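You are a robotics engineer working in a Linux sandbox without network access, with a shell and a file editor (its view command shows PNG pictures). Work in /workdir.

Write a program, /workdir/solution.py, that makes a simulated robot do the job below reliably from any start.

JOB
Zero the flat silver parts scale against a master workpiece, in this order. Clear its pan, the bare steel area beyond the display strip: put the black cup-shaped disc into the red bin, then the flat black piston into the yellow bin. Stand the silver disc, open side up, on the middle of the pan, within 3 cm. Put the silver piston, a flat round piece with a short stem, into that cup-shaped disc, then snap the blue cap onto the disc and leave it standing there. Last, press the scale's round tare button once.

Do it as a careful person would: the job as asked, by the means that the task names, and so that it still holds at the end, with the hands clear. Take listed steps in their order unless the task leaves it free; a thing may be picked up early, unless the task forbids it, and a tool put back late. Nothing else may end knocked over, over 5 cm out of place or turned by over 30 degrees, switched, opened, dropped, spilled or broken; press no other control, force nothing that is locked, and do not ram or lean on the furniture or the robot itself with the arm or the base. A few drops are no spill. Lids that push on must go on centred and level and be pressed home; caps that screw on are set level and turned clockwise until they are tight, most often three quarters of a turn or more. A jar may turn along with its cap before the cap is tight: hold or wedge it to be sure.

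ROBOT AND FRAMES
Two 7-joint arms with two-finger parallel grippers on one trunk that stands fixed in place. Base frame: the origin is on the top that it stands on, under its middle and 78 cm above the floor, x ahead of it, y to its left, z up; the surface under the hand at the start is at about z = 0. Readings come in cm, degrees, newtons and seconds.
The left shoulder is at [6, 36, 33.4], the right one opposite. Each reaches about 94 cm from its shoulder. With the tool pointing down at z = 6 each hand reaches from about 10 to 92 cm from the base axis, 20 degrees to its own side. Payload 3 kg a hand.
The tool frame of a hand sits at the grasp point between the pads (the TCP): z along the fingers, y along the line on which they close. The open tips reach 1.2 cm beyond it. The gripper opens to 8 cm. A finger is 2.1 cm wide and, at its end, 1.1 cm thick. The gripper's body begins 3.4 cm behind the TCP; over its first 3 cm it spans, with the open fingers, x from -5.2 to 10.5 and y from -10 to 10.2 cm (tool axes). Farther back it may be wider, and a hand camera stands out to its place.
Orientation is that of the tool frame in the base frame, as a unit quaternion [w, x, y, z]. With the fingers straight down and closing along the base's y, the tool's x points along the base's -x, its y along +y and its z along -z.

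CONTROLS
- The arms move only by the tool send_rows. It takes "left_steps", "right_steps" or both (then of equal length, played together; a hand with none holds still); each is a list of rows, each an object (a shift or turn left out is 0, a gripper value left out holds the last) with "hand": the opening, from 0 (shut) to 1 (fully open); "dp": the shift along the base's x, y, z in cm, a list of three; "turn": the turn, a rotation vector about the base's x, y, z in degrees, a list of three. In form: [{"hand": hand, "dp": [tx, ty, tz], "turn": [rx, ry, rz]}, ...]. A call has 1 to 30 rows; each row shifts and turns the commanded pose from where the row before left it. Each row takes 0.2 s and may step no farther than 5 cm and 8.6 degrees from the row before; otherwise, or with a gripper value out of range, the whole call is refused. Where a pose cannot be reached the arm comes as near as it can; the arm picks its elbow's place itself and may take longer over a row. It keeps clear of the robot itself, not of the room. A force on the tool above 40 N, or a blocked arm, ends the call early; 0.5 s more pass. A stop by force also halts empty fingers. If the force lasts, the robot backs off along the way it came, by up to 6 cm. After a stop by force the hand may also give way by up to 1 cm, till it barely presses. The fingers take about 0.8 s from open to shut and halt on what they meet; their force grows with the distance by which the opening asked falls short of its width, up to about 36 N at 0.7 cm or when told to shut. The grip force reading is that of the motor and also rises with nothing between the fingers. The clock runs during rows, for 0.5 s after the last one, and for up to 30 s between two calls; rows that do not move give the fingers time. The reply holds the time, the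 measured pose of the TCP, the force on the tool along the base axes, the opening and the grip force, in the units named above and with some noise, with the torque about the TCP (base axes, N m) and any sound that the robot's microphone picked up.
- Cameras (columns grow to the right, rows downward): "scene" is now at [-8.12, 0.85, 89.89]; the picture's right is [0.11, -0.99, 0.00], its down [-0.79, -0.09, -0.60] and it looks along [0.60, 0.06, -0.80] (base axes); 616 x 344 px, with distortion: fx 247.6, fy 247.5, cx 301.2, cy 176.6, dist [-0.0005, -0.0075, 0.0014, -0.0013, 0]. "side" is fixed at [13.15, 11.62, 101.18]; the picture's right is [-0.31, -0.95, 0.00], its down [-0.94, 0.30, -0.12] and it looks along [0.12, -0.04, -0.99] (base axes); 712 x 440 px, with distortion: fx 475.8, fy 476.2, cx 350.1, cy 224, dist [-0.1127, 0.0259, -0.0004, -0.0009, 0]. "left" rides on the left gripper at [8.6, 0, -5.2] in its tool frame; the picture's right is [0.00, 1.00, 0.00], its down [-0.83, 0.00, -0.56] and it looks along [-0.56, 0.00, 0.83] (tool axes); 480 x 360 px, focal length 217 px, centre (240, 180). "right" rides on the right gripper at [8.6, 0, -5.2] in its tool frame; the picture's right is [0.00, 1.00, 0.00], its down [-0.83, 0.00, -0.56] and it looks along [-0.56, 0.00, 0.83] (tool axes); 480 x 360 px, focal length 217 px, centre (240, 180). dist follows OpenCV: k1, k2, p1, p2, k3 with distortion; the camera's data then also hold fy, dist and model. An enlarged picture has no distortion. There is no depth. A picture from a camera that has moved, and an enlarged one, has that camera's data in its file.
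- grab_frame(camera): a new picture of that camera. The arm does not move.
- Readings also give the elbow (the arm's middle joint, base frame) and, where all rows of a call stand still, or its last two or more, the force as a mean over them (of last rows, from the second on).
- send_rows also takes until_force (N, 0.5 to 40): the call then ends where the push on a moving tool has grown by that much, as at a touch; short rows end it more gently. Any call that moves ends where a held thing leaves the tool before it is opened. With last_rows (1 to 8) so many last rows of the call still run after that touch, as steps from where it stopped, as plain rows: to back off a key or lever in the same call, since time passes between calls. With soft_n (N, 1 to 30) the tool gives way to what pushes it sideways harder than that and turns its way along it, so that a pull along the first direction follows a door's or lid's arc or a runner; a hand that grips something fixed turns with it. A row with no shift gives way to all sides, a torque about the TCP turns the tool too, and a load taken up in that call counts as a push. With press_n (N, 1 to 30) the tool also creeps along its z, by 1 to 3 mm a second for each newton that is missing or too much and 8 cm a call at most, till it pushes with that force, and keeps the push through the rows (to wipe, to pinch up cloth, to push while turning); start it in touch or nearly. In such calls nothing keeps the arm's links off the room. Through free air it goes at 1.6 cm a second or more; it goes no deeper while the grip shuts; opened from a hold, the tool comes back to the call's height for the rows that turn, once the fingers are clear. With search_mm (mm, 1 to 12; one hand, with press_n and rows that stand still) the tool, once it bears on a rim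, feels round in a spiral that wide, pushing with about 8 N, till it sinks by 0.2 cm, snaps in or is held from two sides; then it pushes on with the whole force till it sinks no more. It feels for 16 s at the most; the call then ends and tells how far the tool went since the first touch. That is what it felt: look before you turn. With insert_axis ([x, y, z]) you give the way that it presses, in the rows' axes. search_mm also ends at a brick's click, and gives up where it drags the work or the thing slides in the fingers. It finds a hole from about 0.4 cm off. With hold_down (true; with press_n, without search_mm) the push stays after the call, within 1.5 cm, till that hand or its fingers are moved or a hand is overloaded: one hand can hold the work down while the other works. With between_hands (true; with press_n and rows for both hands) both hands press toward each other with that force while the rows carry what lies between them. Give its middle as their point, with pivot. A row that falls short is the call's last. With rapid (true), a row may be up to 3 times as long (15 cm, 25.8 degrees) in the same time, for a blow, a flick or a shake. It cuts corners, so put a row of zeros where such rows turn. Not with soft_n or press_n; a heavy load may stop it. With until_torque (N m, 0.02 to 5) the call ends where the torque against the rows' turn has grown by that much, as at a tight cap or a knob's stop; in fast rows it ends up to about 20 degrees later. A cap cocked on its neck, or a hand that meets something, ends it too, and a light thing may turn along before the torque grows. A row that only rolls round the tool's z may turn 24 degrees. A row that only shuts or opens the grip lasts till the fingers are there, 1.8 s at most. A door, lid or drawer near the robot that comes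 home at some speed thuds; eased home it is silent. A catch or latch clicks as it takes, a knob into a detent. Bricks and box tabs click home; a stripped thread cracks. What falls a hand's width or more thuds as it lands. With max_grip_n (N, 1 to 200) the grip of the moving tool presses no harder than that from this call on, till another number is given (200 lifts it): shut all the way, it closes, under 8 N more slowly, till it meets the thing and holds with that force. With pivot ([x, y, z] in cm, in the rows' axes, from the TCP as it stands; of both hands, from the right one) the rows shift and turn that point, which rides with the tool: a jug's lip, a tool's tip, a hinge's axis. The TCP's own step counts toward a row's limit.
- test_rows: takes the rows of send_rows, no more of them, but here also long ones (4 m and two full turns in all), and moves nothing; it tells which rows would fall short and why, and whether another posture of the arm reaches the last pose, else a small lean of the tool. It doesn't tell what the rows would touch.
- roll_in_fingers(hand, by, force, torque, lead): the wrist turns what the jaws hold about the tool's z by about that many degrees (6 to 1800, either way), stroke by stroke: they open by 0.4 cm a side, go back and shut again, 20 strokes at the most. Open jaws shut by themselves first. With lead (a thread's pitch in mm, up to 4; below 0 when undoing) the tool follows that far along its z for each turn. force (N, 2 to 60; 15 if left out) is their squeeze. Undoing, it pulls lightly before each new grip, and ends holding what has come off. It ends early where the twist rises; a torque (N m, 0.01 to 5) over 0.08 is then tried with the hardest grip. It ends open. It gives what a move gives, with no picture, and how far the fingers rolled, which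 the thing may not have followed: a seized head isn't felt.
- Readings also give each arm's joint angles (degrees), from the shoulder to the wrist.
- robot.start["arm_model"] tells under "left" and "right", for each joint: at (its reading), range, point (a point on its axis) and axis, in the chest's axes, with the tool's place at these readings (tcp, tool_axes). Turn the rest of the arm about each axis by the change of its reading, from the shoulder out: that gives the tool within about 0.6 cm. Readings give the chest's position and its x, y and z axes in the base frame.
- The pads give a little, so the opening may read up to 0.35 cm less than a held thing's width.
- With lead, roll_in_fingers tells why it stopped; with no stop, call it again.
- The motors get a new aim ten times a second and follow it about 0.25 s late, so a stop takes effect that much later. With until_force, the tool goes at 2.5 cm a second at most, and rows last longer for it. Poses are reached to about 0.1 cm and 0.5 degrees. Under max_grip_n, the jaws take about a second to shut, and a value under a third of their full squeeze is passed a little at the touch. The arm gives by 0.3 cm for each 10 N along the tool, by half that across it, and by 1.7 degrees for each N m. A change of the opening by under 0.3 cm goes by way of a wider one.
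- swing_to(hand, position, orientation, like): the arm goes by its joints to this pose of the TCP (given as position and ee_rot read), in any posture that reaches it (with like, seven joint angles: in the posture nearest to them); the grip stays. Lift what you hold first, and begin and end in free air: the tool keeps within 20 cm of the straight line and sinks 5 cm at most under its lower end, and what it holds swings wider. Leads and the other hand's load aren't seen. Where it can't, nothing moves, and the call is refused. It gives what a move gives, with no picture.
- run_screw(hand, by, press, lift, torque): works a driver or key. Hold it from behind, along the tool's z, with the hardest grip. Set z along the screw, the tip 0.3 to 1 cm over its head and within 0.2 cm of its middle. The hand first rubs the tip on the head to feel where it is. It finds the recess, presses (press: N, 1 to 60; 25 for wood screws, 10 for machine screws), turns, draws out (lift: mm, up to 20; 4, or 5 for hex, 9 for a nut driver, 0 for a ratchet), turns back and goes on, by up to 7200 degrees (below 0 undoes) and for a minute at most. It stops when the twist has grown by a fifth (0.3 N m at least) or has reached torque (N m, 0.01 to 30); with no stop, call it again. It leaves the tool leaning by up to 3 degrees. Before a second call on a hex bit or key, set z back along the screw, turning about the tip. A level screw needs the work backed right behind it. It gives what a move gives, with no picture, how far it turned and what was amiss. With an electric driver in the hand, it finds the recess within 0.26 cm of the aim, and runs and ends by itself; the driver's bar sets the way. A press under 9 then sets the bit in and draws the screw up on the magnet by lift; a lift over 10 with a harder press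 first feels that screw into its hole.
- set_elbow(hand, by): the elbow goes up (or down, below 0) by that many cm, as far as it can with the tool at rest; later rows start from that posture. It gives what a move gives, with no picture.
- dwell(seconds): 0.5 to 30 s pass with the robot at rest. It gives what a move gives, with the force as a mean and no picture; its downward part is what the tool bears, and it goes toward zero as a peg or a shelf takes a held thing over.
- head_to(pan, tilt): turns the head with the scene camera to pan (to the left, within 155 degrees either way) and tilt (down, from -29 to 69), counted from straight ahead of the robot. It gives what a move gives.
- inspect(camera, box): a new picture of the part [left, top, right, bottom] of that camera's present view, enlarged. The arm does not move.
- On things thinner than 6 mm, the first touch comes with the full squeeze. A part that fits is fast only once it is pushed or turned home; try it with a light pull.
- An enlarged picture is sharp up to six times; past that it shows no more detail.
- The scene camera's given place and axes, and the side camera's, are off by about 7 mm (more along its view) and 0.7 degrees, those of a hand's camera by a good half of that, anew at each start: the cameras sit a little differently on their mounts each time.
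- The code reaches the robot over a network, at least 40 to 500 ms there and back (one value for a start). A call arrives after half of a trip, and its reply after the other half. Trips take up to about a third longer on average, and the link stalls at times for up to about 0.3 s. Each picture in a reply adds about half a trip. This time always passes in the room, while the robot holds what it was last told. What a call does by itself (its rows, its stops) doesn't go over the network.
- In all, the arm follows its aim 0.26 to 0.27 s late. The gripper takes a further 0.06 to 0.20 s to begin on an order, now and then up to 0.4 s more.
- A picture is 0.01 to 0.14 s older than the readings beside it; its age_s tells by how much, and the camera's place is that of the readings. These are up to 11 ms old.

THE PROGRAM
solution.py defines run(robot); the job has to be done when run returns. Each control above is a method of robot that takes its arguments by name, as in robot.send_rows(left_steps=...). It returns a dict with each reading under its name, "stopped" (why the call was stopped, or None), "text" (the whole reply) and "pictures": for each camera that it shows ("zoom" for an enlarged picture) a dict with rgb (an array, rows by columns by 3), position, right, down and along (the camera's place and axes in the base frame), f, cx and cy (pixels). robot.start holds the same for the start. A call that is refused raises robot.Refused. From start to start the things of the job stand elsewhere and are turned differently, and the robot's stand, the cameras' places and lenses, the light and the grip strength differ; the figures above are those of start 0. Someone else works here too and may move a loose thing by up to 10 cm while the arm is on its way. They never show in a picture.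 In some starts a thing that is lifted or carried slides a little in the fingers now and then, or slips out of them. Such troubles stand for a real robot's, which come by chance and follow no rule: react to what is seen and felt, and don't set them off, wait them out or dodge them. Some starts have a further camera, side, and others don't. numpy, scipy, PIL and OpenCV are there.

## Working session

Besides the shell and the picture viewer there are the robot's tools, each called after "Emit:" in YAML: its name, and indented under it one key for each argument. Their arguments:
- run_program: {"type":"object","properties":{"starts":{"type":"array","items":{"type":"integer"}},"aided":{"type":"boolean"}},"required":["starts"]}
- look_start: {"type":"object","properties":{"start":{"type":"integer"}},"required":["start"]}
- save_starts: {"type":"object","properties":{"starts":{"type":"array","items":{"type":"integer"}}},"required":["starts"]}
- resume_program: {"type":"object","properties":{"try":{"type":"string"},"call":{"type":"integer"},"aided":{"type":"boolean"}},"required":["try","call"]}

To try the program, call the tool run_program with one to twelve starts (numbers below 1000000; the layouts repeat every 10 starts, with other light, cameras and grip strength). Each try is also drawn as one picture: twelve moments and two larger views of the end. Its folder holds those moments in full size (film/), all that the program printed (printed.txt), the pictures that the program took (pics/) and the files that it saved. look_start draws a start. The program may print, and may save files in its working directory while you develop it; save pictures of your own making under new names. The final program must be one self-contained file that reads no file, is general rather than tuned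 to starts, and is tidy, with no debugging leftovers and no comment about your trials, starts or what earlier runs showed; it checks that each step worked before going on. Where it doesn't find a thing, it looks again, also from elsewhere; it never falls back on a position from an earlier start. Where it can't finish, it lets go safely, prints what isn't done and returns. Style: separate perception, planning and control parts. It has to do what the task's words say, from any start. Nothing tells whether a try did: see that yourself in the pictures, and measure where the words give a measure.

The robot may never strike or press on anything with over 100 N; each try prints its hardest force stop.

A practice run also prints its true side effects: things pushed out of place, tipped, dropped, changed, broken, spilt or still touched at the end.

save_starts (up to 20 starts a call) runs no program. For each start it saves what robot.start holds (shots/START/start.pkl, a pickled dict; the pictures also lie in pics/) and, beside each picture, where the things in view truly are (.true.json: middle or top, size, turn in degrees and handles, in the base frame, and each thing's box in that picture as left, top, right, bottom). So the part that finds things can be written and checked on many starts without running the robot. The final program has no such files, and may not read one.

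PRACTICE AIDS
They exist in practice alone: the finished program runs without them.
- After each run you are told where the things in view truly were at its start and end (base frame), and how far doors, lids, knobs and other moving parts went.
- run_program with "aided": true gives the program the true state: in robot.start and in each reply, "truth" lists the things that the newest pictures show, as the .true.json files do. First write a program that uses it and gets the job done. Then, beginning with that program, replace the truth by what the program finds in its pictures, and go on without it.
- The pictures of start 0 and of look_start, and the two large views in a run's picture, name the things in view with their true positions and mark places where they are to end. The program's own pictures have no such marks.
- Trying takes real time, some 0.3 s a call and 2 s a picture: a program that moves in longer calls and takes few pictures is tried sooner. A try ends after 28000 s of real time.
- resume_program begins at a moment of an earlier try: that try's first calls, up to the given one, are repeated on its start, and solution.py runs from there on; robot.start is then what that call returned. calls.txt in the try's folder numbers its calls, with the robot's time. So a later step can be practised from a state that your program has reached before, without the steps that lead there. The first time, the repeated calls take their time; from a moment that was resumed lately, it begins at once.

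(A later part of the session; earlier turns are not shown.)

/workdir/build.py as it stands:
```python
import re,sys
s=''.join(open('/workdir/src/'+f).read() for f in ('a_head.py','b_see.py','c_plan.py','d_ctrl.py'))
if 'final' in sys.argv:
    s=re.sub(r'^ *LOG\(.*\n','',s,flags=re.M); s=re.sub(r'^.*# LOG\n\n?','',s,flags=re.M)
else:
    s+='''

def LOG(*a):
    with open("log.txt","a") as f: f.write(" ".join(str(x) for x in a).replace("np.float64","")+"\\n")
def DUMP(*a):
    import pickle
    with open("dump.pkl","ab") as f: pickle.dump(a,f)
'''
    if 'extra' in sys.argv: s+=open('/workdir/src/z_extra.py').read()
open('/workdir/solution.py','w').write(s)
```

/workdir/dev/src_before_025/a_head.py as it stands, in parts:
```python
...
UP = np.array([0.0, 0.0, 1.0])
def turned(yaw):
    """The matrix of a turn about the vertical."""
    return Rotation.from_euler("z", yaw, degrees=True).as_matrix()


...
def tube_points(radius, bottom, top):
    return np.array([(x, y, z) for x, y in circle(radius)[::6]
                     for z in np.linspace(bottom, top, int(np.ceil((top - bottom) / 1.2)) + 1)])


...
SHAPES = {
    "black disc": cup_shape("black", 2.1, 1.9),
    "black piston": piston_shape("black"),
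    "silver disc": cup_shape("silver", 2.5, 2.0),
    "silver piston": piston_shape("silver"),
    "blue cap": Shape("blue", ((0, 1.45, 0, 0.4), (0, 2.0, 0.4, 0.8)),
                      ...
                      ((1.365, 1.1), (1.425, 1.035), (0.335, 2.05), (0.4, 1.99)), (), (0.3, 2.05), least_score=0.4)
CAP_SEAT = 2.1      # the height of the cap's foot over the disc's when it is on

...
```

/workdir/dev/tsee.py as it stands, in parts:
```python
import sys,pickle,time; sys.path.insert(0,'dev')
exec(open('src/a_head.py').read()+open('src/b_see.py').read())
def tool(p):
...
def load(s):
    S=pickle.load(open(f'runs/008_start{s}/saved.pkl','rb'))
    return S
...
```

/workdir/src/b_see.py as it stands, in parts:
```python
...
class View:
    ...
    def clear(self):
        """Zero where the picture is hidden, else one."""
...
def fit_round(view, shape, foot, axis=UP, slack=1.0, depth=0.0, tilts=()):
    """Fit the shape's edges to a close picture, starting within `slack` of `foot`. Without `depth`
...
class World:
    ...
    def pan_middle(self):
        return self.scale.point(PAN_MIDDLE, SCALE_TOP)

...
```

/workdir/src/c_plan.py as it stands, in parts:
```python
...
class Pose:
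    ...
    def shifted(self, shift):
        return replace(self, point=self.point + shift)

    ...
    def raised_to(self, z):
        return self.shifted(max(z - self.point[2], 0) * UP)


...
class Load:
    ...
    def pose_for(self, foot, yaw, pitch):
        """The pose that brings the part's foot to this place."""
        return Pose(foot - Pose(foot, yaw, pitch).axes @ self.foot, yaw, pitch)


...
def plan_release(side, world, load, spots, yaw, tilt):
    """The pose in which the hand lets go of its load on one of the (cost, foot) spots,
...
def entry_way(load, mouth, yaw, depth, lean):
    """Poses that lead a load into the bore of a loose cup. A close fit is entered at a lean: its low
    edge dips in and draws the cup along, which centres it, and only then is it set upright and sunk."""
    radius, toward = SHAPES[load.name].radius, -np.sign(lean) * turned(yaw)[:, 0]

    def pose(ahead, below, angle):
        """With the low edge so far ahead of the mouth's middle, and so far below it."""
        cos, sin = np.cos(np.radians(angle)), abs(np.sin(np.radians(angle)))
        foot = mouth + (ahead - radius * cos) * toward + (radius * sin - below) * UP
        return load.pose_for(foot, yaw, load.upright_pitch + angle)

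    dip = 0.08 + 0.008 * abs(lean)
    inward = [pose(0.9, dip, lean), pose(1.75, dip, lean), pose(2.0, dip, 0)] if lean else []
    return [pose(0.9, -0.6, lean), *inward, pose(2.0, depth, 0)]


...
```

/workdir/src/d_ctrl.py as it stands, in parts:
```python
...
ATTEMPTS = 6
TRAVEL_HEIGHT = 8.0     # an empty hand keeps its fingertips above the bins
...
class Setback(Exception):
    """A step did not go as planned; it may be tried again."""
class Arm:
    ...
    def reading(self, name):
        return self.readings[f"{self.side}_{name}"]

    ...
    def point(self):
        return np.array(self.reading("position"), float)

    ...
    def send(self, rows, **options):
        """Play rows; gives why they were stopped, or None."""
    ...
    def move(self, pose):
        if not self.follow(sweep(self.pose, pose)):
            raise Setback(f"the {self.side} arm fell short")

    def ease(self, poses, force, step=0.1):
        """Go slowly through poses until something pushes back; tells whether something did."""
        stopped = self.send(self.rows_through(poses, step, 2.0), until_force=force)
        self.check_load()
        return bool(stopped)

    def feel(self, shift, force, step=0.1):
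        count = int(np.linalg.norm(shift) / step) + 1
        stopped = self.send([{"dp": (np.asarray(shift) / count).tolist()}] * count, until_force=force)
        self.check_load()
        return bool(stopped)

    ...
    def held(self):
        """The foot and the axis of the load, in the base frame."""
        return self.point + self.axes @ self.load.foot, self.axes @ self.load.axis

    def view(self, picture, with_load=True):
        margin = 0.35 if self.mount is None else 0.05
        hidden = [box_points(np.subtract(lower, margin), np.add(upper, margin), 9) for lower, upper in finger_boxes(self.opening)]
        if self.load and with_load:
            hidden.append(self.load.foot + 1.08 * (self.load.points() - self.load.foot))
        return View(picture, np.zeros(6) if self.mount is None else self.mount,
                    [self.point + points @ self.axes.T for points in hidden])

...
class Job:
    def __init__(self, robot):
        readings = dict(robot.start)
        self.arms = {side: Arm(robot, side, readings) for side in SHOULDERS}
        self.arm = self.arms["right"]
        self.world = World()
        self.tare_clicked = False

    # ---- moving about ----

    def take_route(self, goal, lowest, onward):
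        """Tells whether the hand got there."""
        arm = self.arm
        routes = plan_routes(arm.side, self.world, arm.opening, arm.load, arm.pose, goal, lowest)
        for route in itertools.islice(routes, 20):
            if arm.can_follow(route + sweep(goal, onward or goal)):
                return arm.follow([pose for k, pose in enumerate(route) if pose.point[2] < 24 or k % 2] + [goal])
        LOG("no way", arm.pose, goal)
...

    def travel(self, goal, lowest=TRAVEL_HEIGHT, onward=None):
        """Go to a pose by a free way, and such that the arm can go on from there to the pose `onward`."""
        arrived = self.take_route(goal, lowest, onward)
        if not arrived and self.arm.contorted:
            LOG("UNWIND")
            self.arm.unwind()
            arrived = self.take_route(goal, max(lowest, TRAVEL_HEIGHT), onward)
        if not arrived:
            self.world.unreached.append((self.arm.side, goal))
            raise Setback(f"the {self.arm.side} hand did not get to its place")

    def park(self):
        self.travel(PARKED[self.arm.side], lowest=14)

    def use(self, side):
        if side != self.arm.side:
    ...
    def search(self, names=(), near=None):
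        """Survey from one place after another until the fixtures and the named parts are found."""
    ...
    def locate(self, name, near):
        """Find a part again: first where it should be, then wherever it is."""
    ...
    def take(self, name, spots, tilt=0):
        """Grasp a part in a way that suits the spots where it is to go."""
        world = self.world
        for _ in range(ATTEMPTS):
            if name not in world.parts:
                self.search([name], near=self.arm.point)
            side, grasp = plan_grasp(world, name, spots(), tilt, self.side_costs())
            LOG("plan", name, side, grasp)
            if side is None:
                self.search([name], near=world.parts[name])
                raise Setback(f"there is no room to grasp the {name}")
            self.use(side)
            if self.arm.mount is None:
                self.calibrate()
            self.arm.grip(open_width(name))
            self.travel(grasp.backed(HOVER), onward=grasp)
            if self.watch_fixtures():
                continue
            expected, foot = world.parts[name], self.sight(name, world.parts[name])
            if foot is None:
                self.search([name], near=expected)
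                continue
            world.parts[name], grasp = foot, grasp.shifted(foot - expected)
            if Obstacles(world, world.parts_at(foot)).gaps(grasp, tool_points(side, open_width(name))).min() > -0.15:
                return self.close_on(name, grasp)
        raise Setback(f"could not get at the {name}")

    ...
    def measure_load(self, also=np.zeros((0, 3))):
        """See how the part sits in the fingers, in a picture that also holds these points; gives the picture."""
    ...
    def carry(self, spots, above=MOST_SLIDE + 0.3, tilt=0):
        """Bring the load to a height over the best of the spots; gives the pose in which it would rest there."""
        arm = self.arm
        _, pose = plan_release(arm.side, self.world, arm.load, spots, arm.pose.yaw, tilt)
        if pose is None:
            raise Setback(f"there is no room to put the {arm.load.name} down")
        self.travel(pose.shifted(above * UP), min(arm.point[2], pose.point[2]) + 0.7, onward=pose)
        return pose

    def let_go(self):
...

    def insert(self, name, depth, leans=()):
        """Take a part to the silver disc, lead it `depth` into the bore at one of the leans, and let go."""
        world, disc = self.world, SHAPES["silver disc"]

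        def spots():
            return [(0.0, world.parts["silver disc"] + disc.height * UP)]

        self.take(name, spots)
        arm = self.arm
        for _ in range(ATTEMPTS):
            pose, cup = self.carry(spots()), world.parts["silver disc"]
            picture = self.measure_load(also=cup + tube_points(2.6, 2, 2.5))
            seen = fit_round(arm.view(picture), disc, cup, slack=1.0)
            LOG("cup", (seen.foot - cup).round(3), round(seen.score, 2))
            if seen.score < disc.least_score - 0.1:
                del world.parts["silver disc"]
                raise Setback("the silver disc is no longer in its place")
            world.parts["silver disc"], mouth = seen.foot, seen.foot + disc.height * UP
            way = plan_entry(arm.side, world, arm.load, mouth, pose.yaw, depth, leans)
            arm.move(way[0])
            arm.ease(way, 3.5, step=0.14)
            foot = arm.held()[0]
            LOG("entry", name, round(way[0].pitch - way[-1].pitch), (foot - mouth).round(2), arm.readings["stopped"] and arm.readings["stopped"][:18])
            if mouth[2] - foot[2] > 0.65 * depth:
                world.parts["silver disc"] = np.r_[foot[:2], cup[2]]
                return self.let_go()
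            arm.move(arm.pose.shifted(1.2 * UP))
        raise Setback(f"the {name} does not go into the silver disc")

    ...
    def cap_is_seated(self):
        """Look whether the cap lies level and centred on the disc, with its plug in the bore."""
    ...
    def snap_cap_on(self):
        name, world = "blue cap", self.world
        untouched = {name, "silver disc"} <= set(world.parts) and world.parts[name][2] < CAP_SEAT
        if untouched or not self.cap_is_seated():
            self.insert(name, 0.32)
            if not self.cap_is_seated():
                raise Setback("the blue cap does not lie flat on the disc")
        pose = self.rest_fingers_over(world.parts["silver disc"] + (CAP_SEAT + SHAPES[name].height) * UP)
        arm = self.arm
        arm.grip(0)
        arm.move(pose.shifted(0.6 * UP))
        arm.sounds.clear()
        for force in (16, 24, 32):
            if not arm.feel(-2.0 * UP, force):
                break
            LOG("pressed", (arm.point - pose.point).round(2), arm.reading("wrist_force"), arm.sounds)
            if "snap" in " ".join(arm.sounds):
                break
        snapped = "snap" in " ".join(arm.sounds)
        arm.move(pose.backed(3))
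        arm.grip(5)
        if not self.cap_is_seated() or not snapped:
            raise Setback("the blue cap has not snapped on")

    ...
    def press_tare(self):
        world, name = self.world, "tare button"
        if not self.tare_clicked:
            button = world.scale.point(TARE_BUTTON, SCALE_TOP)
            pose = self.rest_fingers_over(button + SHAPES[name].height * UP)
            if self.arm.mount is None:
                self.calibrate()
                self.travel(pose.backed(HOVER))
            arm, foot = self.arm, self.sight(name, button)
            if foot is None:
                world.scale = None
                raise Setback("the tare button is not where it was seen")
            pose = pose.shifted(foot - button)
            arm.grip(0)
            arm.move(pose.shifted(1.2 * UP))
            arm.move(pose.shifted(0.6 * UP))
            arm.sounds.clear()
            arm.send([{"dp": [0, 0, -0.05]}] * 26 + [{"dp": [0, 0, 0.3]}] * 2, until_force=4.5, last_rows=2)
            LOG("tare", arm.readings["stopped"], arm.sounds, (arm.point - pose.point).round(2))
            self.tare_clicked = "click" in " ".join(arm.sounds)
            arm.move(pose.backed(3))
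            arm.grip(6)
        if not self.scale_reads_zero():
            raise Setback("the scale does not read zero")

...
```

```bash
cd /workdir && cat > src/z_extra.py <<'EOF'

def cap_way(load, mouth, yaw, depth, lean, dip, far):
    radius, toward = 1.45, -np.sign(lean) * turned(yaw)[:, 0]
    def pose(ahead, below, angle):
        cos, sin = np.cos(np.radians(angle)), abs(np.sin(np.radians(angle)))
        foot = mouth + (ahead - radius * cos) * toward + (radius * sin - below) * UP
        return load.pose_for(foot, yaw, load.upright_pitch + angle)
    inward = [pose(0.9, dip, lean), pose(1.75, dip, lean), pose(far, dip, 0)] if lean else []
    return [pose(0.9, -0.6, lean), *inward, pose(far, depth, 0)]

def run(robot):
    robot.start["pictures"]=robot.grab_frame(camera="right")["pictures"]
    job=Job(robot); arm=job.arm; world=job.world; disc=SHAPES["silver disc"]
    arm.move(arm.pose.raised_to(28))
    job.search(["blue cap"])
    world.parts["silver disc"]=world.pan_middle()
    job.locate("silver disc", world.pan_middle())
    def spots(): return [(0.0, world.parts["silver disc"] + disc.height * UP)]
    job.take("blue cap", spots); depth=0.32
    for k in range(6):
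      for mode in ("peck",10,15):
        pose, cup = job.carry(spots()), world.parts["silver disc"]
        picture = job.measure_load(also=cup + tube_points(2.6, 2, 2.5))
        seen = fit_round(arm.view(picture), disc, cup, slack=1.0)
        world.parts["silver disc"], mouth = seen.foot, seen.foot + disc.height * UP
        sign = -1 if k%2 else 1
        lean = 0 if mode=="peck" else mode*sign
        way = cap_way(arm.load, mouth, pose.yaw, depth, lean, 0.16, 1.95)
        arm.move(way[0]); arm.ease(way, 3.5, step=0.14)
        foot = arm.held()[0]
        out=[mode, lean, (foot-mouth).round(2), arm.readings["stopped"] and arm.readings["stopped"][:18], round(arm.load.upright_pitch,1)]
        if mode=="peck":
            for _ in range(3):
                miss=arm.held()[0]-mouth
                if miss[2]<-0.21: break
                arm.send([{"dp":[-miss[0],-miss[1],0.6-miss[2]]},{}])
                arm.feel(-(0.6+depth)*UP,3.5,step=0.14)
                out+= [(arm.held()[0]-mouth).round(2), bool(arm.readings["stopped"])]
        print(*out, arm.sounds); arm.sounds.clear()
        if mouth[2]-arm.held()[0][2]>0.2: world.parts["silver disc"] = np.r_[arm.held()[0][:2], cup[2]]
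        arm.move(arm.pose.shifted(1.2 * UP))
EOF
python build.py extra
```

```text
(no output)
```

Emit:
resume_program:
  try: "026_start45"
  call: 155

```text
start 45: the program ran to its end; ended at 614 s after 163 calls; force stops 0; side effects: cap is still touched; picture: runs/027_start45/film.png
truly, at the start (base frame, cm): disc middle [31.8, -8.2, 2.9], turned 38.0 degrees; rejects bin middle [29.0, 24.2, 2.5], turned -152.0 degrees; piston middle [26.2, 0.4, 2.6], turned -75.0 degrees; pistons bin middle [37.3, -34.8, 2.5], turned -7.0 degrees; disc middle [13.9, 10.1, 1.3], turned 53.0 degrees; parts scale pan top [28.3, -2.8, 1.8], turned -90.0 degrees; piston middle [39.3, 8.5, 0.8], turned 19.0 degrees; parts scale tare button middle [20.3, -8.0, 1.9], slid to -0.0 (shut 0.0, open 0.2); disc middle [51.4, 11.1, 16.1], turned 0.0 degrees; pallet plate middle [54.5, 4.8, 13.0], turned 0.0 degrees; emergency stop middle [44.0, 39.9, 8.1], slid to 0.0 (shut 0.0, open 0.8); cap middle [37.0, -14.9, 0.4], turned 0.0 degrees; conveyor stop button middle [38.2, 39.9, 6.0], slid to -0.0 (shut 0.0, open 0.4); conveyor start button middle [38.2, 43.8, 6.0], slid to -0.0 (shut 0.0, open 0.4); belt speed dial middle [39.1, 48.5, 6.4], turned to 0.0 degrees (shut -45.0, open 45.0); main switch middle [44.6, 55.3, 6.4], turned to 90.0 degrees (shut 0.0, open 90.0)
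truly, at the end (base frame, cm): disc middle [29.0, 24.7, 1.4], turned 107.0 degrees; rejects bin middle [29.0, 24.2, 2.5], turned -152.0 degrees; piston middle [37.2, -34.4, 1.1], turned -85.0 degrees; pistons bin middle [37.3, -34.8, 2.5], turned -7.0 degrees; disc middle [28.3, -2.9, 3.1], turned 51.0 degrees; parts scale pan top [28.3, -2.8, 1.8], turned -90.0 degrees; piston middle [28.3, -2.8, 3.1], turned 22.0 degrees; parts scale tare button middle [20.3, -8.0, 1.9], slid to -0.0 (shut 0.0, open 0.2); cap middle [28.2, -3.1, 5.8], turned -9.0 degrees; parts scale middle [26.5, -2.8, 0.9], turned -90.0 degrees; pallet plate middle [54.5, 4.8, 13.0], turned 0.0 degrees; disc middle [51.4, 11.1, 16.1], turned 0.0 degrees; pallet gate middle [42.1, 65.0, 13.5], slid to 0.0 (shut 0.0, open 2.4); destination switch middle [39.3, 55.3, 6.4], turned to -45.0 degrees (shut -45.0, open 45.0); belt speed dial middle [39.1, 48.5, 6.4], turned to 0.0 degrees (shut -45.0, open 45.0); main switch middle [44.6, 55.3, 6.4], turned to 90.0 degrees (shut 0.0, open 90.0)
truly, parts that move: parts scale tare button slides from 0 (shut) to 2 (open) mm: -0 at the start, -0 to -0 on the way, -0 at the end; emergency stop slides from 0 (shut) to 8 (open) mm: 0 at the start, 0 to 0 on the way, 0 at the end; conveyor stop button slides from 0 (shut) to 4 (open) mm: -0 at the start, -0 to -0 on the way, -0 at the end; conveyor start button slides from 0 (shut) to 4 (open) mm: -0 at the start, -0 to -0 on the way, -0 at the end; belt speed dial turns from -45 (shut) to 45 (open) degrees: 0 at the start, 0 to 0 on the way, 0 at the end; main switch turns from 0 (shut) to 90 (open) degrees: 90 at the start, 90 to 90 on the way, 90 at the end; pallet gate slides from 0 (shut) to 24 (open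) mm: 0 at the start, 0 to 0 on the way, 0 at the end; destination switch turns from -45 (shut) to 45 (open) degrees: -45 at the start, -45 to -45 on the way, -45 at the end
peck 0 [-0.08  0.12 -0.04] stopped in row 9 ( -5.0 [-0.05 -0.1  -0.22] False []
10 10 [-0.14 -0.57 -0.37] None -7.4 []
15 15 [-0.12 -0.48 -0.33] None -7.2 []
peck 0 [ 0.08 -0.12 -0.  ] stopped in row 8 ( -7.2 [ 0.07 -0.   -0.34] True []
10 -10 [ 0.2   0.49 -0.21] None -7.3 []
15 -15 [ 0.07  0.53 -0.25] stopped in row 24  -7.0 []
peck 0 [-0.1   0.09 -0.26] None -7.0 []
10 10 [-0.1  -0.53 -0.31] stopped in row 22  -7.0 []
15 15 [-0.2  -0.49 -0.19] None -7.1 []
peck 0 [-0.06 -0.01 -0.14] None -6.9 [ 0.04  0.02 -0.29] False []
10 -10 [ 0.04  0.57 -0.33] None -7.1 []
15 -15 [ 0.19  0.41 -0.36] stopped in row 24  -6.9 []
peck 0 [0.17 0.12 0.02] stopped in row 7 ( -7.1 [-0.05 -0.02 -0.27] False []
10 10 [-0.05 -0.45 -0.24] stopped in row 22  -7.3 []
15 15 [-0.09 -0.47 -0.3 ] None -7.3 []
peck 0 [ 0.07  0.01 -0.3 ] stopped in row 8 ( -7.2 []
10 -10 [ 0.19  0.61 -0.35] None -7.4 []
15 -15 [-0.23 -0.11  0.14] stopped in row 11  -7.0 []
```

```bash
cd /workdir && cat > dev/sub.py <<'EOF'
def sub(path, pairs):
    s=open(path).read()
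    for a,b in pairs:
        assert s.count(a)==1, (s.count(a), a)
        s=s.replace(a,b)
    open(path,'w').write(s)
EOF
python - <<'EOF'
exec(open('/workdir/dev/sub.py').read())
sub('src/a_head.py', [
('''CAP_SEAT = 2.1      # the height''','''BORE_RADIUS = 1.5
CAP_SEAT = 2.1      # the height'''),
])
sub('src/c_plan.py', [
('''    radius, toward = SHAPES[load.name].radius, -np.sign(lean) * turned(yaw)[:, 0]
''','''    toward = -np.sign(lean) * turned(yaw)[:, 0]
'''),
('foot = mouth + (ahead - radius * cos) * toward + (radius * sin - below) * UP','foot = mouth + (ahead - BORE_RADIUS * cos) * toward + (BORE_RADIUS * sin - below) * UP'),
])
sub('src/d_ctrl.py', [
('''    def travel(self, goal, lowest=TRAVEL_HEIGHT, onward=None):
        """Go to a pose by a free way, and such that the arm can go on from there to the pose `onward`."""
''','''    def reach(self, goal, lowest, onward):
        """Try for a pose by a free way, such that the arm can go on from there to the pose `onward`."""
'''),
('''            self.world.unreached.append((self.arm.side, goal))
            raise Setback(f"the {self.arm.side} hand did not get to its place")
''','''            self.world.unreached.append((self.arm.side, goal))
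        return arrived

    def travel(self, goal, lowest=TRAVEL_HEIGHT, onward=None):
        if not self.reach(goal, lowest, onward):
            raise Setback(f"the {self.arm.side} hand did not get to its place")
'''),
('''        _, pose = plan_release(arm.side, self.world, arm.load, spots, arm.pose.yaw, tilt)
        if pose is None:
            raise Setback(f"there is no room to put the {arm.load.name} down")
        self.travel(pose.shifted(above * UP), min(arm.point[2], pose.point[2]) + 0.7, onward=pose)
        return pose
''','''        for _ in range(ATTEMPTS):
            _, pose = plan_release(arm.side, self.world, arm.load, spots, arm.pose.yaw, tilt)
            if pose is None:
                break
            if self.reach(pose.shifted(above * UP), min(arm.point[2], pose.point[2]) + 0.7, pose):
                return pose
        raise Setback(f"there is no room to put the {arm.load.name} down")
'''),
('''            if mouth[2] - foot[2] > 0.65 * depth:
''','''            if mouth[2] - foot[2] > (0.55 if blocked else 0.3) * depth:
'''),
('''            arm.ease(way, 3.5, step=0.14)
''','''            blocked = arm.ease(way, 3.5, step=0.14)
'''),
('def insert(self, name, depth, leans=()):','def insert(self, name, depth, leans):'),
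('self.insert(name, 0.32)','self.insert(name, 0.38, leans=(10, -10))'),
('''        arm.sounds.clear()
        for force in (16, 24, 32):
            if not arm.feel(-2.0 * UP, force):
                break
            LOG("pressed", (arm.point - pose.point).round(2), arm.reading("wrist_force"), arm.sounds)
            if "snap" in " ".join(arm.sounds):
                break
        snapped = "snap" in " ".join(arm.sounds)
''','''        for force in (16, 24, 32):
            if not arm.feel(-2.0 * UP, force) or self.heard("snap"):
                break
        LOG("pressed", force, (arm.point - pose.point).round(2), arm.reading("wrist_force"), arm.sounds)
'''),
('''        if not self.cap_is_seated() or not snapped:''','''        if not self.cap_is_seated() or not self.heard("snap"):'''),
('''            self.tare_clicked = "click" in " ".join(arm.sounds)
''','''            self.tare_clicked = any("click" in line for line in arm.sounds)
'''),
('''    # ---- moving about ----
''','''    def heard(self, sound):
        return any(sound in line for arm in self.arms.values() for line in arm.sounds)

    # ---- moving about ----
'''),
])
EOF
python build.py
```

```text
(no output)
```

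Emit:
run_program:
  starts: [49,50,51,53,54,55,56,57,59,60,61,62]

```text
start 49: the program ran to its end; ended at 527 s after 228 calls; force stops 0; side effects: none; picture: runs/028_start49/film.png
truly, at the start (base frame, cm): disc middle [30.7, -10.6, 2.9], turned 72.0 degrees; rejects bin middle [32.4, 23.5, 2.5], turned 101.0 degrees; piston middle [29.7, -3.0, 2.6], turned 47.0 degrees; pistons bin middle [37.8, -38.9, 2.5], turned -180.0 degrees; disc middle [29.2, 9.7, 1.3], turned -141.0 degrees; parts scale pan top [28.3, -7.9, 1.8], turned -90.0 degrees; piston middle [44.6, 0.3, 0.8], turned -21.0 degrees; parts scale tare button middle [20.3, -13.1, 1.9], slid to -0.0 (shut 0.0, open 0.2); disc middle [51.4, 6.1, 16.1], turned 0.0 degrees; pallet plate middle [54.5, -0.2, 13.0], turned 0.0 degrees; cap middle [37.0, -19.9, 0.4], turned 0.0 degrees; emergency stop middle [44.0, 34.9, 8.1], slid to 0.0 (shut 0.0, open 0.8); conveyor stop button middle [38.2, 34.9, 6.0], slid to -0.0 (shut 0.0, open 0.4); conveyor start button middle [38.2, 38.8, 6.0], slid to -0.0 (shut 0.0, open 0.4); parts scale middle [26.5, -7.9, 0.9], turned -90.0 degrees
truly, at the end (base frame, cm): disc middle [31.8, 22.7, 1.4], turned 52.0 degrees; rejects bin middle [32.4, 23.5, 2.5], turned 101.0 degrees; piston middle [40.8, -39.4, 1.1], turned -3.0 degrees; pistons bin middle [37.8, -38.9, 2.5], turned -180.0 degrees; disc middle [28.5, -7.8, 3.1], turned -146.0 degrees; parts scale pan top [28.3, -7.9, 1.8], turned -90.0 degrees; piston middle [28.5, -7.7, 3.1], turned 4.0 degrees; parts scale tare button middle [20.3, -13.1, 1.9], slid to -0.0 (shut 0.0, open 0.2); pallet gate middle [42.1, 60.0, 13.5], slid to 0.0 (shut 0.0, open 2.4); destination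 switch middle [39.3, 50.3, 6.4], turned to -45.0 degrees (shut -45.0, open 45.0); main switch middle [44.6, 50.3, 6.4], turned to 90.0 degrees (shut 0.0, open 90.0); belt speed dial middle [39.1, 43.5, 6.4], turned to 0.0 degrees (shut -45.0, open 45.0); conveyor start button middle [38.2, 38.8, 6.0], slid to -0.0 (shut 0.0, open 0.4); emergency stop middle [44.0, 34.9, 8.1], slid to 0.0 (shut 0.0, open 0.8); measure button middle [28.6, 71.0, 2.7], slid to -0.0 (shut 0.0, open 0.4); conveyor stop button middle [38.2, 34.9, 6.0], slid to -0.0 (shut 0.0, open 0.4)
truly, parts that move: parts scale tare button slides from 0 (shut) to 2 (open) mm: -0 at the start, -0 to -0 on the way, -0 at the end; emergency stop slides from 0 (shut) to 8 (open) mm: 0 at the start, 0 to 0 on the way, 0 at the end; conveyor stop button slides from 0 (shut) to 4 (open) mm: -0 at the start, -0 to -0 on the way, -0 at the end; conveyor start button slides from 0 (shut) to 4 (open) mm: -0 at the start, -0 to -0 on the way, -0 at the end; pallet gate slides from 0 (shut) to 24 (open) mm: 0 at the start, 0 to 0 on the way, 0 at the end; destination switch turns from -45 (shut) to 45 (open) degrees: -45 at the start, -45 to -45 on the way, -45 at the end; main switch turns from 0 (shut) to 90 (open) degrees: 90 at the start, 90 to 90 on the way, 90 at the end; belt speed dial turns from -45 (shut) to 45 (open) degrees: 0 at the start, 0 to 0 on the way, 0 at the end
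Setback: the silver piston was no longer under the fingers.
Done.

start 50: the program ran to its end; ended at 427 s after 172 calls; force stops 0; side effects: none; picture: runs/028_start50/film.png
truly, at the start (base frame, cm): disc middle [30.8, 6.7, 2.9], turned -151.0 degrees; rejects bin middle [39.5, 31.0, 2.5], turned -84.0 degrees; piston middle [36.3, 13.3, 2.6], turned -117.0 degrees; pistons bin middle [49.5, -13.6, 2.5], turned 88.0 degrees; disc middle [25.3, 22.3, 1.3], turned 169.0 degrees; parts scale pan top [33.3, 10.2, 1.8], turned -90.0 degrees; piston middle [48.0, 10.4, 0.8], turned -123.0 degrees; parts scale tare button middle [25.3, 5.0, 1.9], slid to -0.0 (shut 0.0, open 0.2); emergency stop middle [49.0, 44.9, 8.1], slid to 0.0 (shut 0.0, open 0.8); conveyor stop button middle [43.2, 44.9, 6.0], slid to -0.0 (shut 0.0, open 0.4); conveyor start button middle [43.2, 48.8, 6.0], slid to -0.0 (shut 0.0, open 0.4); belt speed dial middle [44.1, 53.5, 6.4], turned to 0.0 degrees (shut -45.0, open 45.0); disc middle [56.4, 16.1, 16.1], turned 0.0 degrees; main switch middle [49.6, 60.3, 6.4], turned to 90.0 degrees (shut 0.0, open 90.0); pallet plate middle [59.5, 9.8, 13.0], turned 0.0 degrees; destination switch middle [44.3, 60.3, 6.4], turned to -45.0 degrees (shut -45.0, open 45.0)
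truly, at the end (base frame, cm): disc middle [39.9, 31.6, 1.4], turned 179.0 degrees; rejects bin middle [39.5, 31.0, 2.5], turned -84.0 degrees; piston middle [49.6, -14.3, 1.1], turned -167.0 degrees; pistons bin middle [49.5, -13.6, 2.5], turned 88.0 degrees; disc middle [34.1, 10.0, 3.1], turned 175.0 degrees; parts scale pan top [33.3, 10.2, 1.8], turned -90.0 degrees; piston middle [34.1, 10.1, 3.1], turned -121.0 degrees; parts scale tare button middle [25.3, 5.0, 1.9], slid to -0.0 (shut 0.0, open 0.2); pallet gate middle [47.1, 70.0, 13.5], slid to 0.0 (shut 0.0, open 2.4); belt speed dial middle [44.1, 53.5, 6.4], turned to 0.0 degrees (shut -45.0, open 45.0); destination switch middle [44.3, 60.3, 6.4], turned to -45.0 degrees (shut -45.0, open 45.0); conveyor start button middle [43.2, 48.8, 6.0], slid to -0.0 (shut 0.0, open 0.4); main switch middle [49.6, 60.3, 6.4], turned to 90.0 degrees (shut 0.0, open 90.0); emergency stop middle [49.0, 44.9, 8.1], slid to 0.0 (shut 0.0, open 0.8); conveyor stop button middle [43.2, 44.9, 6.0], slid to -0.0 (shut 0.0, open 0.4); press lever middle [43.5, 95.5, 32.0], turned to -0.0 degrees (shut 0.0, open 90.0)
truly, parts that move: parts scale tare button slides from 0 (shut) to 2 (open) mm: -0 at the start, -0 to -0 on the way, -0 at the end; emergency stop slides from 0 (shut) to 8 (open) mm: 0 at the start, 0 to 0 on the way, 0 at the end; conveyor stop button slides from 0 (shut) to 4 (open) mm: -0 at the start, -0 to -0 on the way, -0 at the end; conveyor start button slides from 0 (shut) to 4 (open) mm: -0 at the start, -0 to -0 on the way, -0 at the end; belt speed dial turns from -45 (shut) to 45 (open) degrees: 0 at the start, 0 to 0 on the way, 0 at the end; main switch turns from 0 (shut) to 90 (open) degrees: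 90 at the start, 90 to 90 on the way, 90 at the end; destination switch turns from -45 (shut) to 45 (open) degrees: -45 at the start, -45 to -45 on the way, -45 at the end; pallet gate slides from 0 (shut) to 24 (open) mm: 0 at the start, 0 to 0 on the way, 0 at the end
Done.

start 51: the program ran to its end; ended at 429 s after 206 calls; force stops 0; side effects: none; picture: runs/028_start51/film.png
truly, at the start (base frame, cm): disc middle [26.0, -6.3, 2.9], turned 133.0 degrees; rejects bin middle [30.3, 30.7, 2.5], turned 11.0 degrees; piston middle [30.8, 4.4, 2.6], turned 67.0 degrees; pistons bin middle [35.9, -24.0, 2.5], turned -4.0 degrees; disc middle [24.5, 16.5, 1.3], turned -167.0 degrees; parts scale pan top [28.3, -0.5, 1.8], turned -90.0 degrees; piston middle [39.4, 4.1, 0.8], turned -43.0 degrees; parts scale tare button middle [20.3, -5.7, 1.9], slid to -0.0 (shut 0.0, open 0.2); disc middle [51.4, 16.1, 16.1], turned 0.0 degrees; pallet plate middle [54.5, 9.8, 13.0], turned 0.0 degrees; emergency stop middle [44.0, 44.9, 8.1], slid to 0.0 (shut 0.0, open 0.8); conveyor stop button middle [38.2, 44.9, 6.0], slid to -0.0 (shut 0.0, open 0.4); conveyor start button middle [38.2, 48.8, 6.0], slid to -0.0 (shut 0.0, open 0.4); belt speed dial middle [39.1, 53.5, 6.4], turned to 0.0 degrees (shut -45.0, open 45.0); cap middle [37.0, -12.5, 0.4], turned 0.0 degrees; main switch middle [44.6, 60.3, 6.4], turned to 90.0 degrees (shut 0.0, open 90.0)
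truly, at the end (base frame, cm): disc middle [29.6, 30.8, 1.4], turned 164.0 degrees; rejects bin middle [30.3, 30.7, 2.5], turned 12.0 degrees; piston middle [35.6, -24.9, 1.1], turned 57.0 degrees; pistons bin middle [35.9, -24.1, 2.5], turned -4.0 degrees; disc middle [27.7, -0.9, 3.1], turned -165.0 degrees; parts scale pan top [28.3, -0.5, 1.8], turned -90.0 degrees; piston middle [27.7, -0.9, 3.1], turned -43.0 degrees; parts scale tare button middle [20.3, -5.7, 1.9], slid to -0.0 (shut 0.0, open 0.2); pallet gate middle [42.1, 70.0, 13.5], slid to 0.0 (shut 0.0, open 2.4); belt speed dial middle [39.1, 53.5, 6.4], turned to 0.0 degrees (shut -45.0, open 45.0); destination switch middle [39.3, 60.3, 6.4], turned to -45.0 degrees (shut -45.0, open 45.0); conveyor start button middle [38.2, 48.8, 6.0], slid to -0.0 (shut 0.0, open 0.4); main switch middle [44.6, 60.3, 6.4], turned to 90.0 degrees (shut 0.0, open 90.0); emergency stop middle [44.0, 44.9, 8.1], slid to 0.0 (shut 0.0, open 0.8); conveyor stop button middle [38.2, 44.9, 6.0], slid to -0.0 (shut 0.0, open 0.4); press lever middle [38.5, 95.5, 32.0], turned to -0.0 degrees (shut 0.0, open 90.0)
truly, parts that move: parts scale tare button slides from 0 (shut) to 2 (open) mm: -0 at the start, -0 to -0 on the way, -0 at the end; emergency stop slides from 0 (shut) to 8 (open) mm: 0 at the start, 0 to 0 on the way, 0 at the end; conveyor stop button slides from 0 (shut) to 4 (open) mm: -0 at the start, -0 to -0 on the way, -0 at the end; conveyor start button slides from 0 (shut) to 4 (open) mm: -0 at the start, -0 to -0 on the way, -0 at the end; belt speed dial turns from -45 (shut) to 45 (open) degrees: 0 at the start, 0 to 0 on the way, 0 at the end; main switch turns from 0 (shut) to 90 (open) degrees: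 90 at the start, 90 to 90 on the way, 90 at the end; pallet gate slides from 0 (shut) to 24 (open) mm: 0 at the start, 0 to 0 on the way, 0 at the end; destination switch turns from -45 (shut) to 45 (open) degrees: -45 at the start, -45 to -45 on the way, -45 at the end
Done.

start 53: the program ran to its end; ended at 355 s after 176 calls; force stops 0; side effects: none; picture: runs/028_start53/film.png
truly, at the start (base frame, cm): disc middle [25.1, 2.6, 2.9], turned -81.0 degrees; rejects bin middle [26.4, 27.0, 2.5], turned -171.0 degrees; piston middle [23.5, 10.1, 2.6], turned 99.0 degrees; pistons bin middle [40.6, -28.5, 2.5], turned 78.0 degrees; disc middle [17.5, 17.0, 1.3], turned 0.0 degrees; parts scale pan top [20.8, 6.1, 1.8], turned -90.0 degrees; piston middle [36.9, 4.2, 0.8], turned -70.0 degrees; parts scale tare button middle [12.8, 0.9, 1.9], slid to -0.0 (shut 0.0, open 0.2); emergency stop middle [39.0, 44.9, 8.1], slid to 0.0 (shut 0.0, open 0.8); conveyor stop button middle [33.2, 44.9, 6.0], slid to -0.0 (shut 0.0, open 0.4); conveyor start button middle [33.2, 48.8, 6.0], slid to -0.0 (shut 0.0, open 0.4); disc middle [46.4, 16.1, 16.1], turned 0.0 degrees; belt speed dial middle [34.1, 53.5, 6.4], turned to 0.0 degrees (shut -45.0, open 45.0); main switch middle [39.6, 60.3, 6.4], turned to 90.0 degrees (shut 0.0, open 90.0); pallet plate middle [49.5, 9.8, 13.0], turned 0.0 degrees; destination switch middle [34.3, 60.3, 6.4], turned to -45.0 degrees (shut -45.0, open 45.0)
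truly, at the end (base frame, cm): disc middle [26.2, 27.0, 1.4], turned -27.0 degrees; rejects bin middle [26.4, 27.0, 2.5], turned -171.0 degrees; piston middle [41.2, -29.5, 1.1], turned 50.0 degrees; pistons bin middle [40.6, -28.5, 2.5], turned 78.0 degrees; disc middle [20.9, 5.9, 3.1], turned 0.0 degrees; parts scale pan top [20.8, 6.1, 1.8], turned -90.0 degrees; piston middle [20.8, 5.9, 3.1], turned -61.0 degrees; parts scale tare button middle [12.8, 0.9, 1.9], slid to -0.0 (shut 0.0, open 0.2); pallet gate middle [37.1, 70.0, 13.5], slid to 0.0 (shut 0.0, open 2.4); destination switch middle [34.3, 60.3, 6.4], turned to -45.0 degrees (shut -45.0, open 45.0); belt speed dial middle [34.1, 53.5, 6.4], turned to 0.0 degrees (shut -45.0, open 45.0); main switch middle [39.6, 60.3, 6.4], turned to 90.0 degrees (shut 0.0, open 90.0); emergency stop middle [39.0, 44.9, 8.1], slid to 0.0 (shut 0.0, open 0.8); conveyor start button middle [33.2, 48.8, 6.0], slid to -0.0 (shut 0.0, open 0.4); conveyor stop button middle [33.2, 44.9, 6.0], slid to -0.0 (shut 0.0, open 0.4)
truly, parts that move: parts scale tare button slides from 0 (shut) to 2 (open) mm: -0 at the start, -0 to -0 on the way, -0 at the end; emergency stop slides from 0 (shut) to 8 (open) mm: 0 at the start, 0 to 0 on the way, 0 at the end; conveyor stop button slides from 0 (shut) to 4 (open) mm: -0 at the start, -0 to -0 on the way, -0 at the end; conveyor start button slides from 0 (shut) to 4 (open) mm: -0 at the start, -0 to -0 on the way, -0 at the end; belt speed dial turns from -45 (shut) to 45 (open) degrees: 0 at the start, 0 to 0 on the way, 0 at the end; main switch turns from 0 (shut) to 90 (open) degrees: 90 at the start, 90 to 90 on the way, 90 at the end; destination switch turns from -45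 (shut) to 45 (open) degrees: -45 at the start, -45 to -45 on the way, -45 at the end; pallet gate slides from 0 (shut) to 24 (open) mm: 0 at the start, 0 to 0 on the way, 0 at the end
Done.

start 54: the program ran to its end; ended at 1048 s after 424 calls; force stops 0; side effects: none; picture: runs/028_start54/film.png
truly, at the start (base frame, cm): disc middle [21.8, 0.5, 2.9], turned -160.0 degrees; rejects bin middle [32.3, 23.0, 2.5], turned -165.0 degrees; piston middle [18.1, 7.2, 2.6], turned 32.0 degrees; pistons bin middle [38.4, -29.0, 2.5], turned -23.0 degrees; disc middle [16.5, 18.2, 1.3], turned -55.0 degrees; parts scale pan top [23.3, 5.5, 1.8], turned -90.0 degrees; piston middle [35.9, 7.1, 0.8], turned -166.0 degrees; parts scale tare button middle [15.3, 0.3, 1.9], slid to -0.0 (shut 0.0, open 0.2); emergency stop middle [39.0, 39.9, 8.1], slid to 0.0 (shut 0.0, open 0.8); pallet plate middle [49.5, 4.8, 13.0], turned 0.0 degrees; main switch middle [39.6, 55.3, 6.4], turned to 90.0 degrees (shut 0.0, open 90.0); belt speed dial middle [34.1, 48.5, 6.4], turned to 0.0 degrees (shut -45.0, open 45.0); conveyor stop button middle [33.2, 39.9, 6.0], slid to -0.0 (shut 0.0, open 0.4); conveyor start button middle [33.2, 43.8, 6.0], slid to -0.0 (shut 0.0, open 0.4); disc middle [46.4, 11.1, 16.1], turned 0.0 degrees; destination switch middle [34.3, 55.3, 6.4], turned to -45.0 degrees (shut -45.0, open 45.0)
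truly, at the end (base frame, cm): disc middle [32.6, 22.8, 1.4], turned -149.0 degrees; rejects bin middle [32.3, 23.0, 2.5], turned -165.0 degrees; piston middle [38.9, -28.6, 1.1], turned 9.0 degrees; pistons bin middle [38.4, -29.0, 2.5], turned -23.0 degrees; disc middle [21.9, 5.1, 3.1], turned -62.0 degrees; parts scale pan top [23.3, 5.5, 1.8], turned -90.0 degrees; piston middle [22.0, 5.1, 3.1], turned -158.0 degrees; parts scale tare button middle [15.3, 0.3, 1.9], slid to -0.0 (shut 0.0, open 0.2); pallet gate middle [37.1, 65.0, 13.5], slid to 0.0 (shut 0.0, open 2.4); destination switch middle [34.3, 55.3, 6.4], turned to -45.0 degrees (shut -45.0, open 45.0); main switch middle [39.6, 55.3, 6.4], turned to 90.0 degrees (shut 0.0, open 90.0); belt speed dial middle [34.1, 48.5, 6.4], turned to 0.0 degrees (shut -45.0, open 45.0); emergency stop middle [39.0, 39.9, 8.1], slid to 0.0 (shut 0.0, open 0.8); conveyor start button middle [33.2, 43.8, 6.0], slid to -0.0 (shut 0.0, open 0.4); conveyor stop button middle [33.2, 39.9, 6.0], slid to -0.0 (shut 0.0, open 0.4); measure button middle [23.6, 76.0, 2.7], slid to -0.0 (shut 0.0, open 0.4)
truly, parts that move: parts scale tare button slides from 0 (shut) to 2 (open) mm: -0 at the start, -0 to -0 on the way, -0 at the end; emergency stop slides from 0 (shut) to 8 (open) mm: 0 at the start, 0 to 0 on the way, 0 at the end; main switch turns from 0 (shut) to 90 (open) degrees: 90 at the start, 90 to 90 on the way, 90 at the end; belt speed dial turns from -45 (shut) to 45 (open) degrees: 0 at the start, 0 to 0 on the way, 0 at the end; conveyor stop button slides from 0 (shut) to 4 (open) mm: -0 at the start, -0 to -0 on the way, -0 at the end; conveyor start button slides from 0 (shut) to 4 (open) mm: -0 at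 the start, -0 to -0 on the way, -0 at the end; destination switch turns from -45 (shut) to 45 (open) degrees: -45 at the start, -45 to -45 on the way, -45 at the end; pallet gate slides from 0 (shut) to 24 (open) mm: 0 at the start, 0 to 0 on the way, 0 at the end
Setback: could not get at the silver disc.
Setback: could not get at the silver disc.
Setback: could not get at the silver disc.
Setback: could not get at the silver disc.
Done.

start 55: the program ran to its end; ended at 1172 s after 397 calls; force stops 0; side effects: none; picture: runs/028_start55/film.png
truly, at the start (base frame, cm): disc middle [31.8, -8.2, 2.9], turned 38.0 degrees; rejects bin middle [29.0, 24.2, 2.5], turned -152.0 degrees; piston middle [26.2, 0.4, 2.6], turned -75.0 degrees; pistons bin middle [37.3, -34.8, 2.5], turned -7.0 degrees; disc middle [13.9, 10.1, 1.3], turned 53.0 degrees; parts scale pan top [28.3, -2.8, 1.8], turned -90.0 degrees; piston middle [39.3, 8.5, 0.8], turned 19.0 degrees; parts scale tare button middle [20.3, -8.0, 1.9], slid to -0.0 (shut 0.0, open 0.2); disc middle [51.4, 11.1, 16.1], turned 0.0 degrees; emergency stop middle [44.0, 39.9, 8.1], slid to 0.0 (shut 0.0, open 0.8); pallet plate middle [54.5, 4.8, 13.0], turned 0.0 degrees; conveyor stop button middle [38.2, 39.9, 6.0], slid to -0.0 (shut 0.0, open 0.4); conveyor start button middle [38.2, 43.8, 6.0], slid to -0.0 (shut 0.0, open 0.4); belt speed dial middle [39.1, 48.5, 6.4], turned to 0.0 degrees (shut -45.0, open 45.0); main switch middle [44.6, 55.3, 6.4], turned to 90.0 degrees (shut 0.0, open 90.0); cap middle [37.0, -14.9, 0.4], turned 0.0 degrees
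truly, at the end (base frame, cm): disc middle [28.9, 24.1, 1.4], turned 107.0 degrees; rejects bin middle [29.0, 24.2, 2.5], turned -152.0 degrees; piston middle [23.4, -7.7, 2.6], turned -75.0 degrees; pistons bin middle [37.3, -34.8, 2.5], turned -7.0 degrees; disc middle [13.9, 10.1, 1.3], turned 53.0 degrees; parts scale pan top [28.3, -2.8, 1.8], turned -90.0 degrees; piston middle [39.3, 8.5, 0.8], turned 19.0 degrees; parts scale tare button middle [20.3, -8.0, 1.9], slid to -0.0 (shut 0.0, open 0.2); pallet gate middle [42.1, 65.0, 13.5], slid to 0.0 (shut 0.0, open 2.4); destination switch middle [39.3, 55.3, 6.4], turned to -45.0 degrees (shut -45.0, open 45.0); belt speed dial middle [39.1, 48.5, 6.4], turned to 0.0 degrees (shut -45.0, open 45.0); main switch middle [44.6, 55.3, 6.4], turned to 90.0 degrees (shut 0.0, open 90.0); conveyor start button middle [38.2, 43.8, 6.0], slid to -0.0 (shut 0.0, open 0.4); emergency stop middle [44.0, 39.9, 8.1], slid to 0.0 (shut 0.0, open 0.8); conveyor stop button middle [38.2, 39.9, 6.0], slid to -0.0 (shut 0.0, open 0.4); disc tray middle [21.5, 55.0, 0.8], turned 0.0 degrees
truly, parts that move: parts scale tare button slides from 0 (shut) to 2 (open) mm: -0 at the start, -0 to -0 on the way, -0 at the end; emergency stop slides from 0 (shut) to 8 (open) mm: 0 at the start, 0 to 0 on the way, 0 at the end; conveyor stop button slides from 0 (shut) to 4 (open) mm: -0 at the start, -0 to -0 on the way, -0 at the end; conveyor start button slides from 0 (shut) to 4 (open) mm: -0 at the start, -0 to -0 on the way, -0 at the end; belt speed dial turns from -45 (shut) to 45 (open) degrees: 0 at the start, 0 to 0 on the way, 0 at the end; main switch turns from 0 (shut) to 90 (open) degrees: 90 at the start, 90 to 90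 on the way, 90 at the end; pallet gate slides from 0 (shut) to 24 (open) mm: 0 at the start, 0 to 0 on the way, 0 at the end; destination switch turns from -45 (shut) to 45 (open) degrees: -45 at the start, -45 to -45 on the way, -45 at the end
Setback: the black piston was not where it had been seen.
Setback: could not get at the black piston.
Setback: could not get at the black piston.
Setback: could not get at the black piston.
Setback: could not get at the black piston.
Setback: could not get at the black piston.
Setback: could not get at the black piston.
Not done: put the black piston into the yellow bin; stand the silver disc on the pan; put the silver piston into the disc; snap the blue cap on; press the tare button.

start 56: the program ran to its end; ended at 346 s after 174 calls; force stops 0; side effects: none; picture: runs/028_start56/film.png
truly, at the start (base frame, cm): disc middle [26.9, 1.2, 2.9], turned -35.0 degrees; rejects bin middle [38.2, 29.2, 2.5], turned -23.0 degrees; piston middle [35.4, 6.0, 2.6], turned 106.0 degrees; pistons bin middle [41.5, -18.4, 2.5], turned 107.0 degrees; disc middle [19.7, 17.7, 1.3], turned -88.0 degrees; parts scale pan top [31.8, 6.1, 1.8], turned -90.0 degrees; piston middle [40.5, 10.0, 0.8], turned 0.0 degrees; parts scale tare button middle [23.8, 0.9, 1.9], slid to -0.0 (shut 0.0, open 0.2); disc middle [46.4, 16.1, 16.1], turned 0.0 degrees; pallet plate middle [49.5, 9.8, 13.0], turned 0.0 degrees; emergency stop middle [39.0, 44.9, 8.1], slid to 0.0 (shut 0.0, open 0.8); cap middle [40.5, -6.0, 0.4], turned 0.0 degrees; conveyor stop button middle [33.2, 44.9, 6.0], slid to -0.0 (shut 0.0, open 0.4); conveyor start button middle [33.2, 48.8, 6.0], slid to -0.0 (shut 0.0, open 0.4); belt speed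 dial middle [34.1, 53.5, 6.4], turned to 0.0 degrees (shut -45.0, open 45.0); parts scale middle [30.0, 6.1, 0.9], turned -90.0 degrees
truly, at the end (base frame, cm): disc middle [38.6, 29.3, 1.4], turned -6.0 degrees; rejects bin middle [38.2, 29.2, 2.5], turned -23.0 degrees; piston middle [41.7, -18.5, 1.1], turned 114.0 degrees; pistons bin middle [41.5, -18.4, 2.5], turned 107.0 degrees; disc middle [32.0, 5.7, 3.1], turned -77.0 degrees; parts scale pan top [31.8, 6.1, 1.8], turned -90.0 degrees; piston middle [31.9, 5.8, 3.1], turned 13.0 degrees; parts scale tare button middle [23.8, 0.9, 1.9], slid to -0.0 (shut 0.0, open 0.2); pallet gate middle [37.1, 70.0, 13.5], slid to 0.0 (shut 0.0, open 2.4); destination switch middle [34.3, 60.3, 6.4], turned to -45.0 degrees (shut -45.0, open 45.0); belt speed dial middle [34.1, 53.5, 6.4], turned to 0.0 degrees (shut -45.0, open 45.0); main switch middle [39.6, 60.3, 6.4], turned to 90.0 degrees (shut 0.0, open 90.0); emergency stop middle [39.0, 44.9, 8.1], slid to 0.0 (shut 0.0, open 0.8); conveyor start button middle [33.2, 48.8, 6.0], slid to -0.0 (shut 0.0, open 0.4); conveyor stop button middle [33.2, 44.9, 6.0], slid to -0.0 (shut 0.0, open 0.4); press lever middle [33.5, 95.5, 32.0], turned to -0.0 degrees (shut 0.0, open 90.0)
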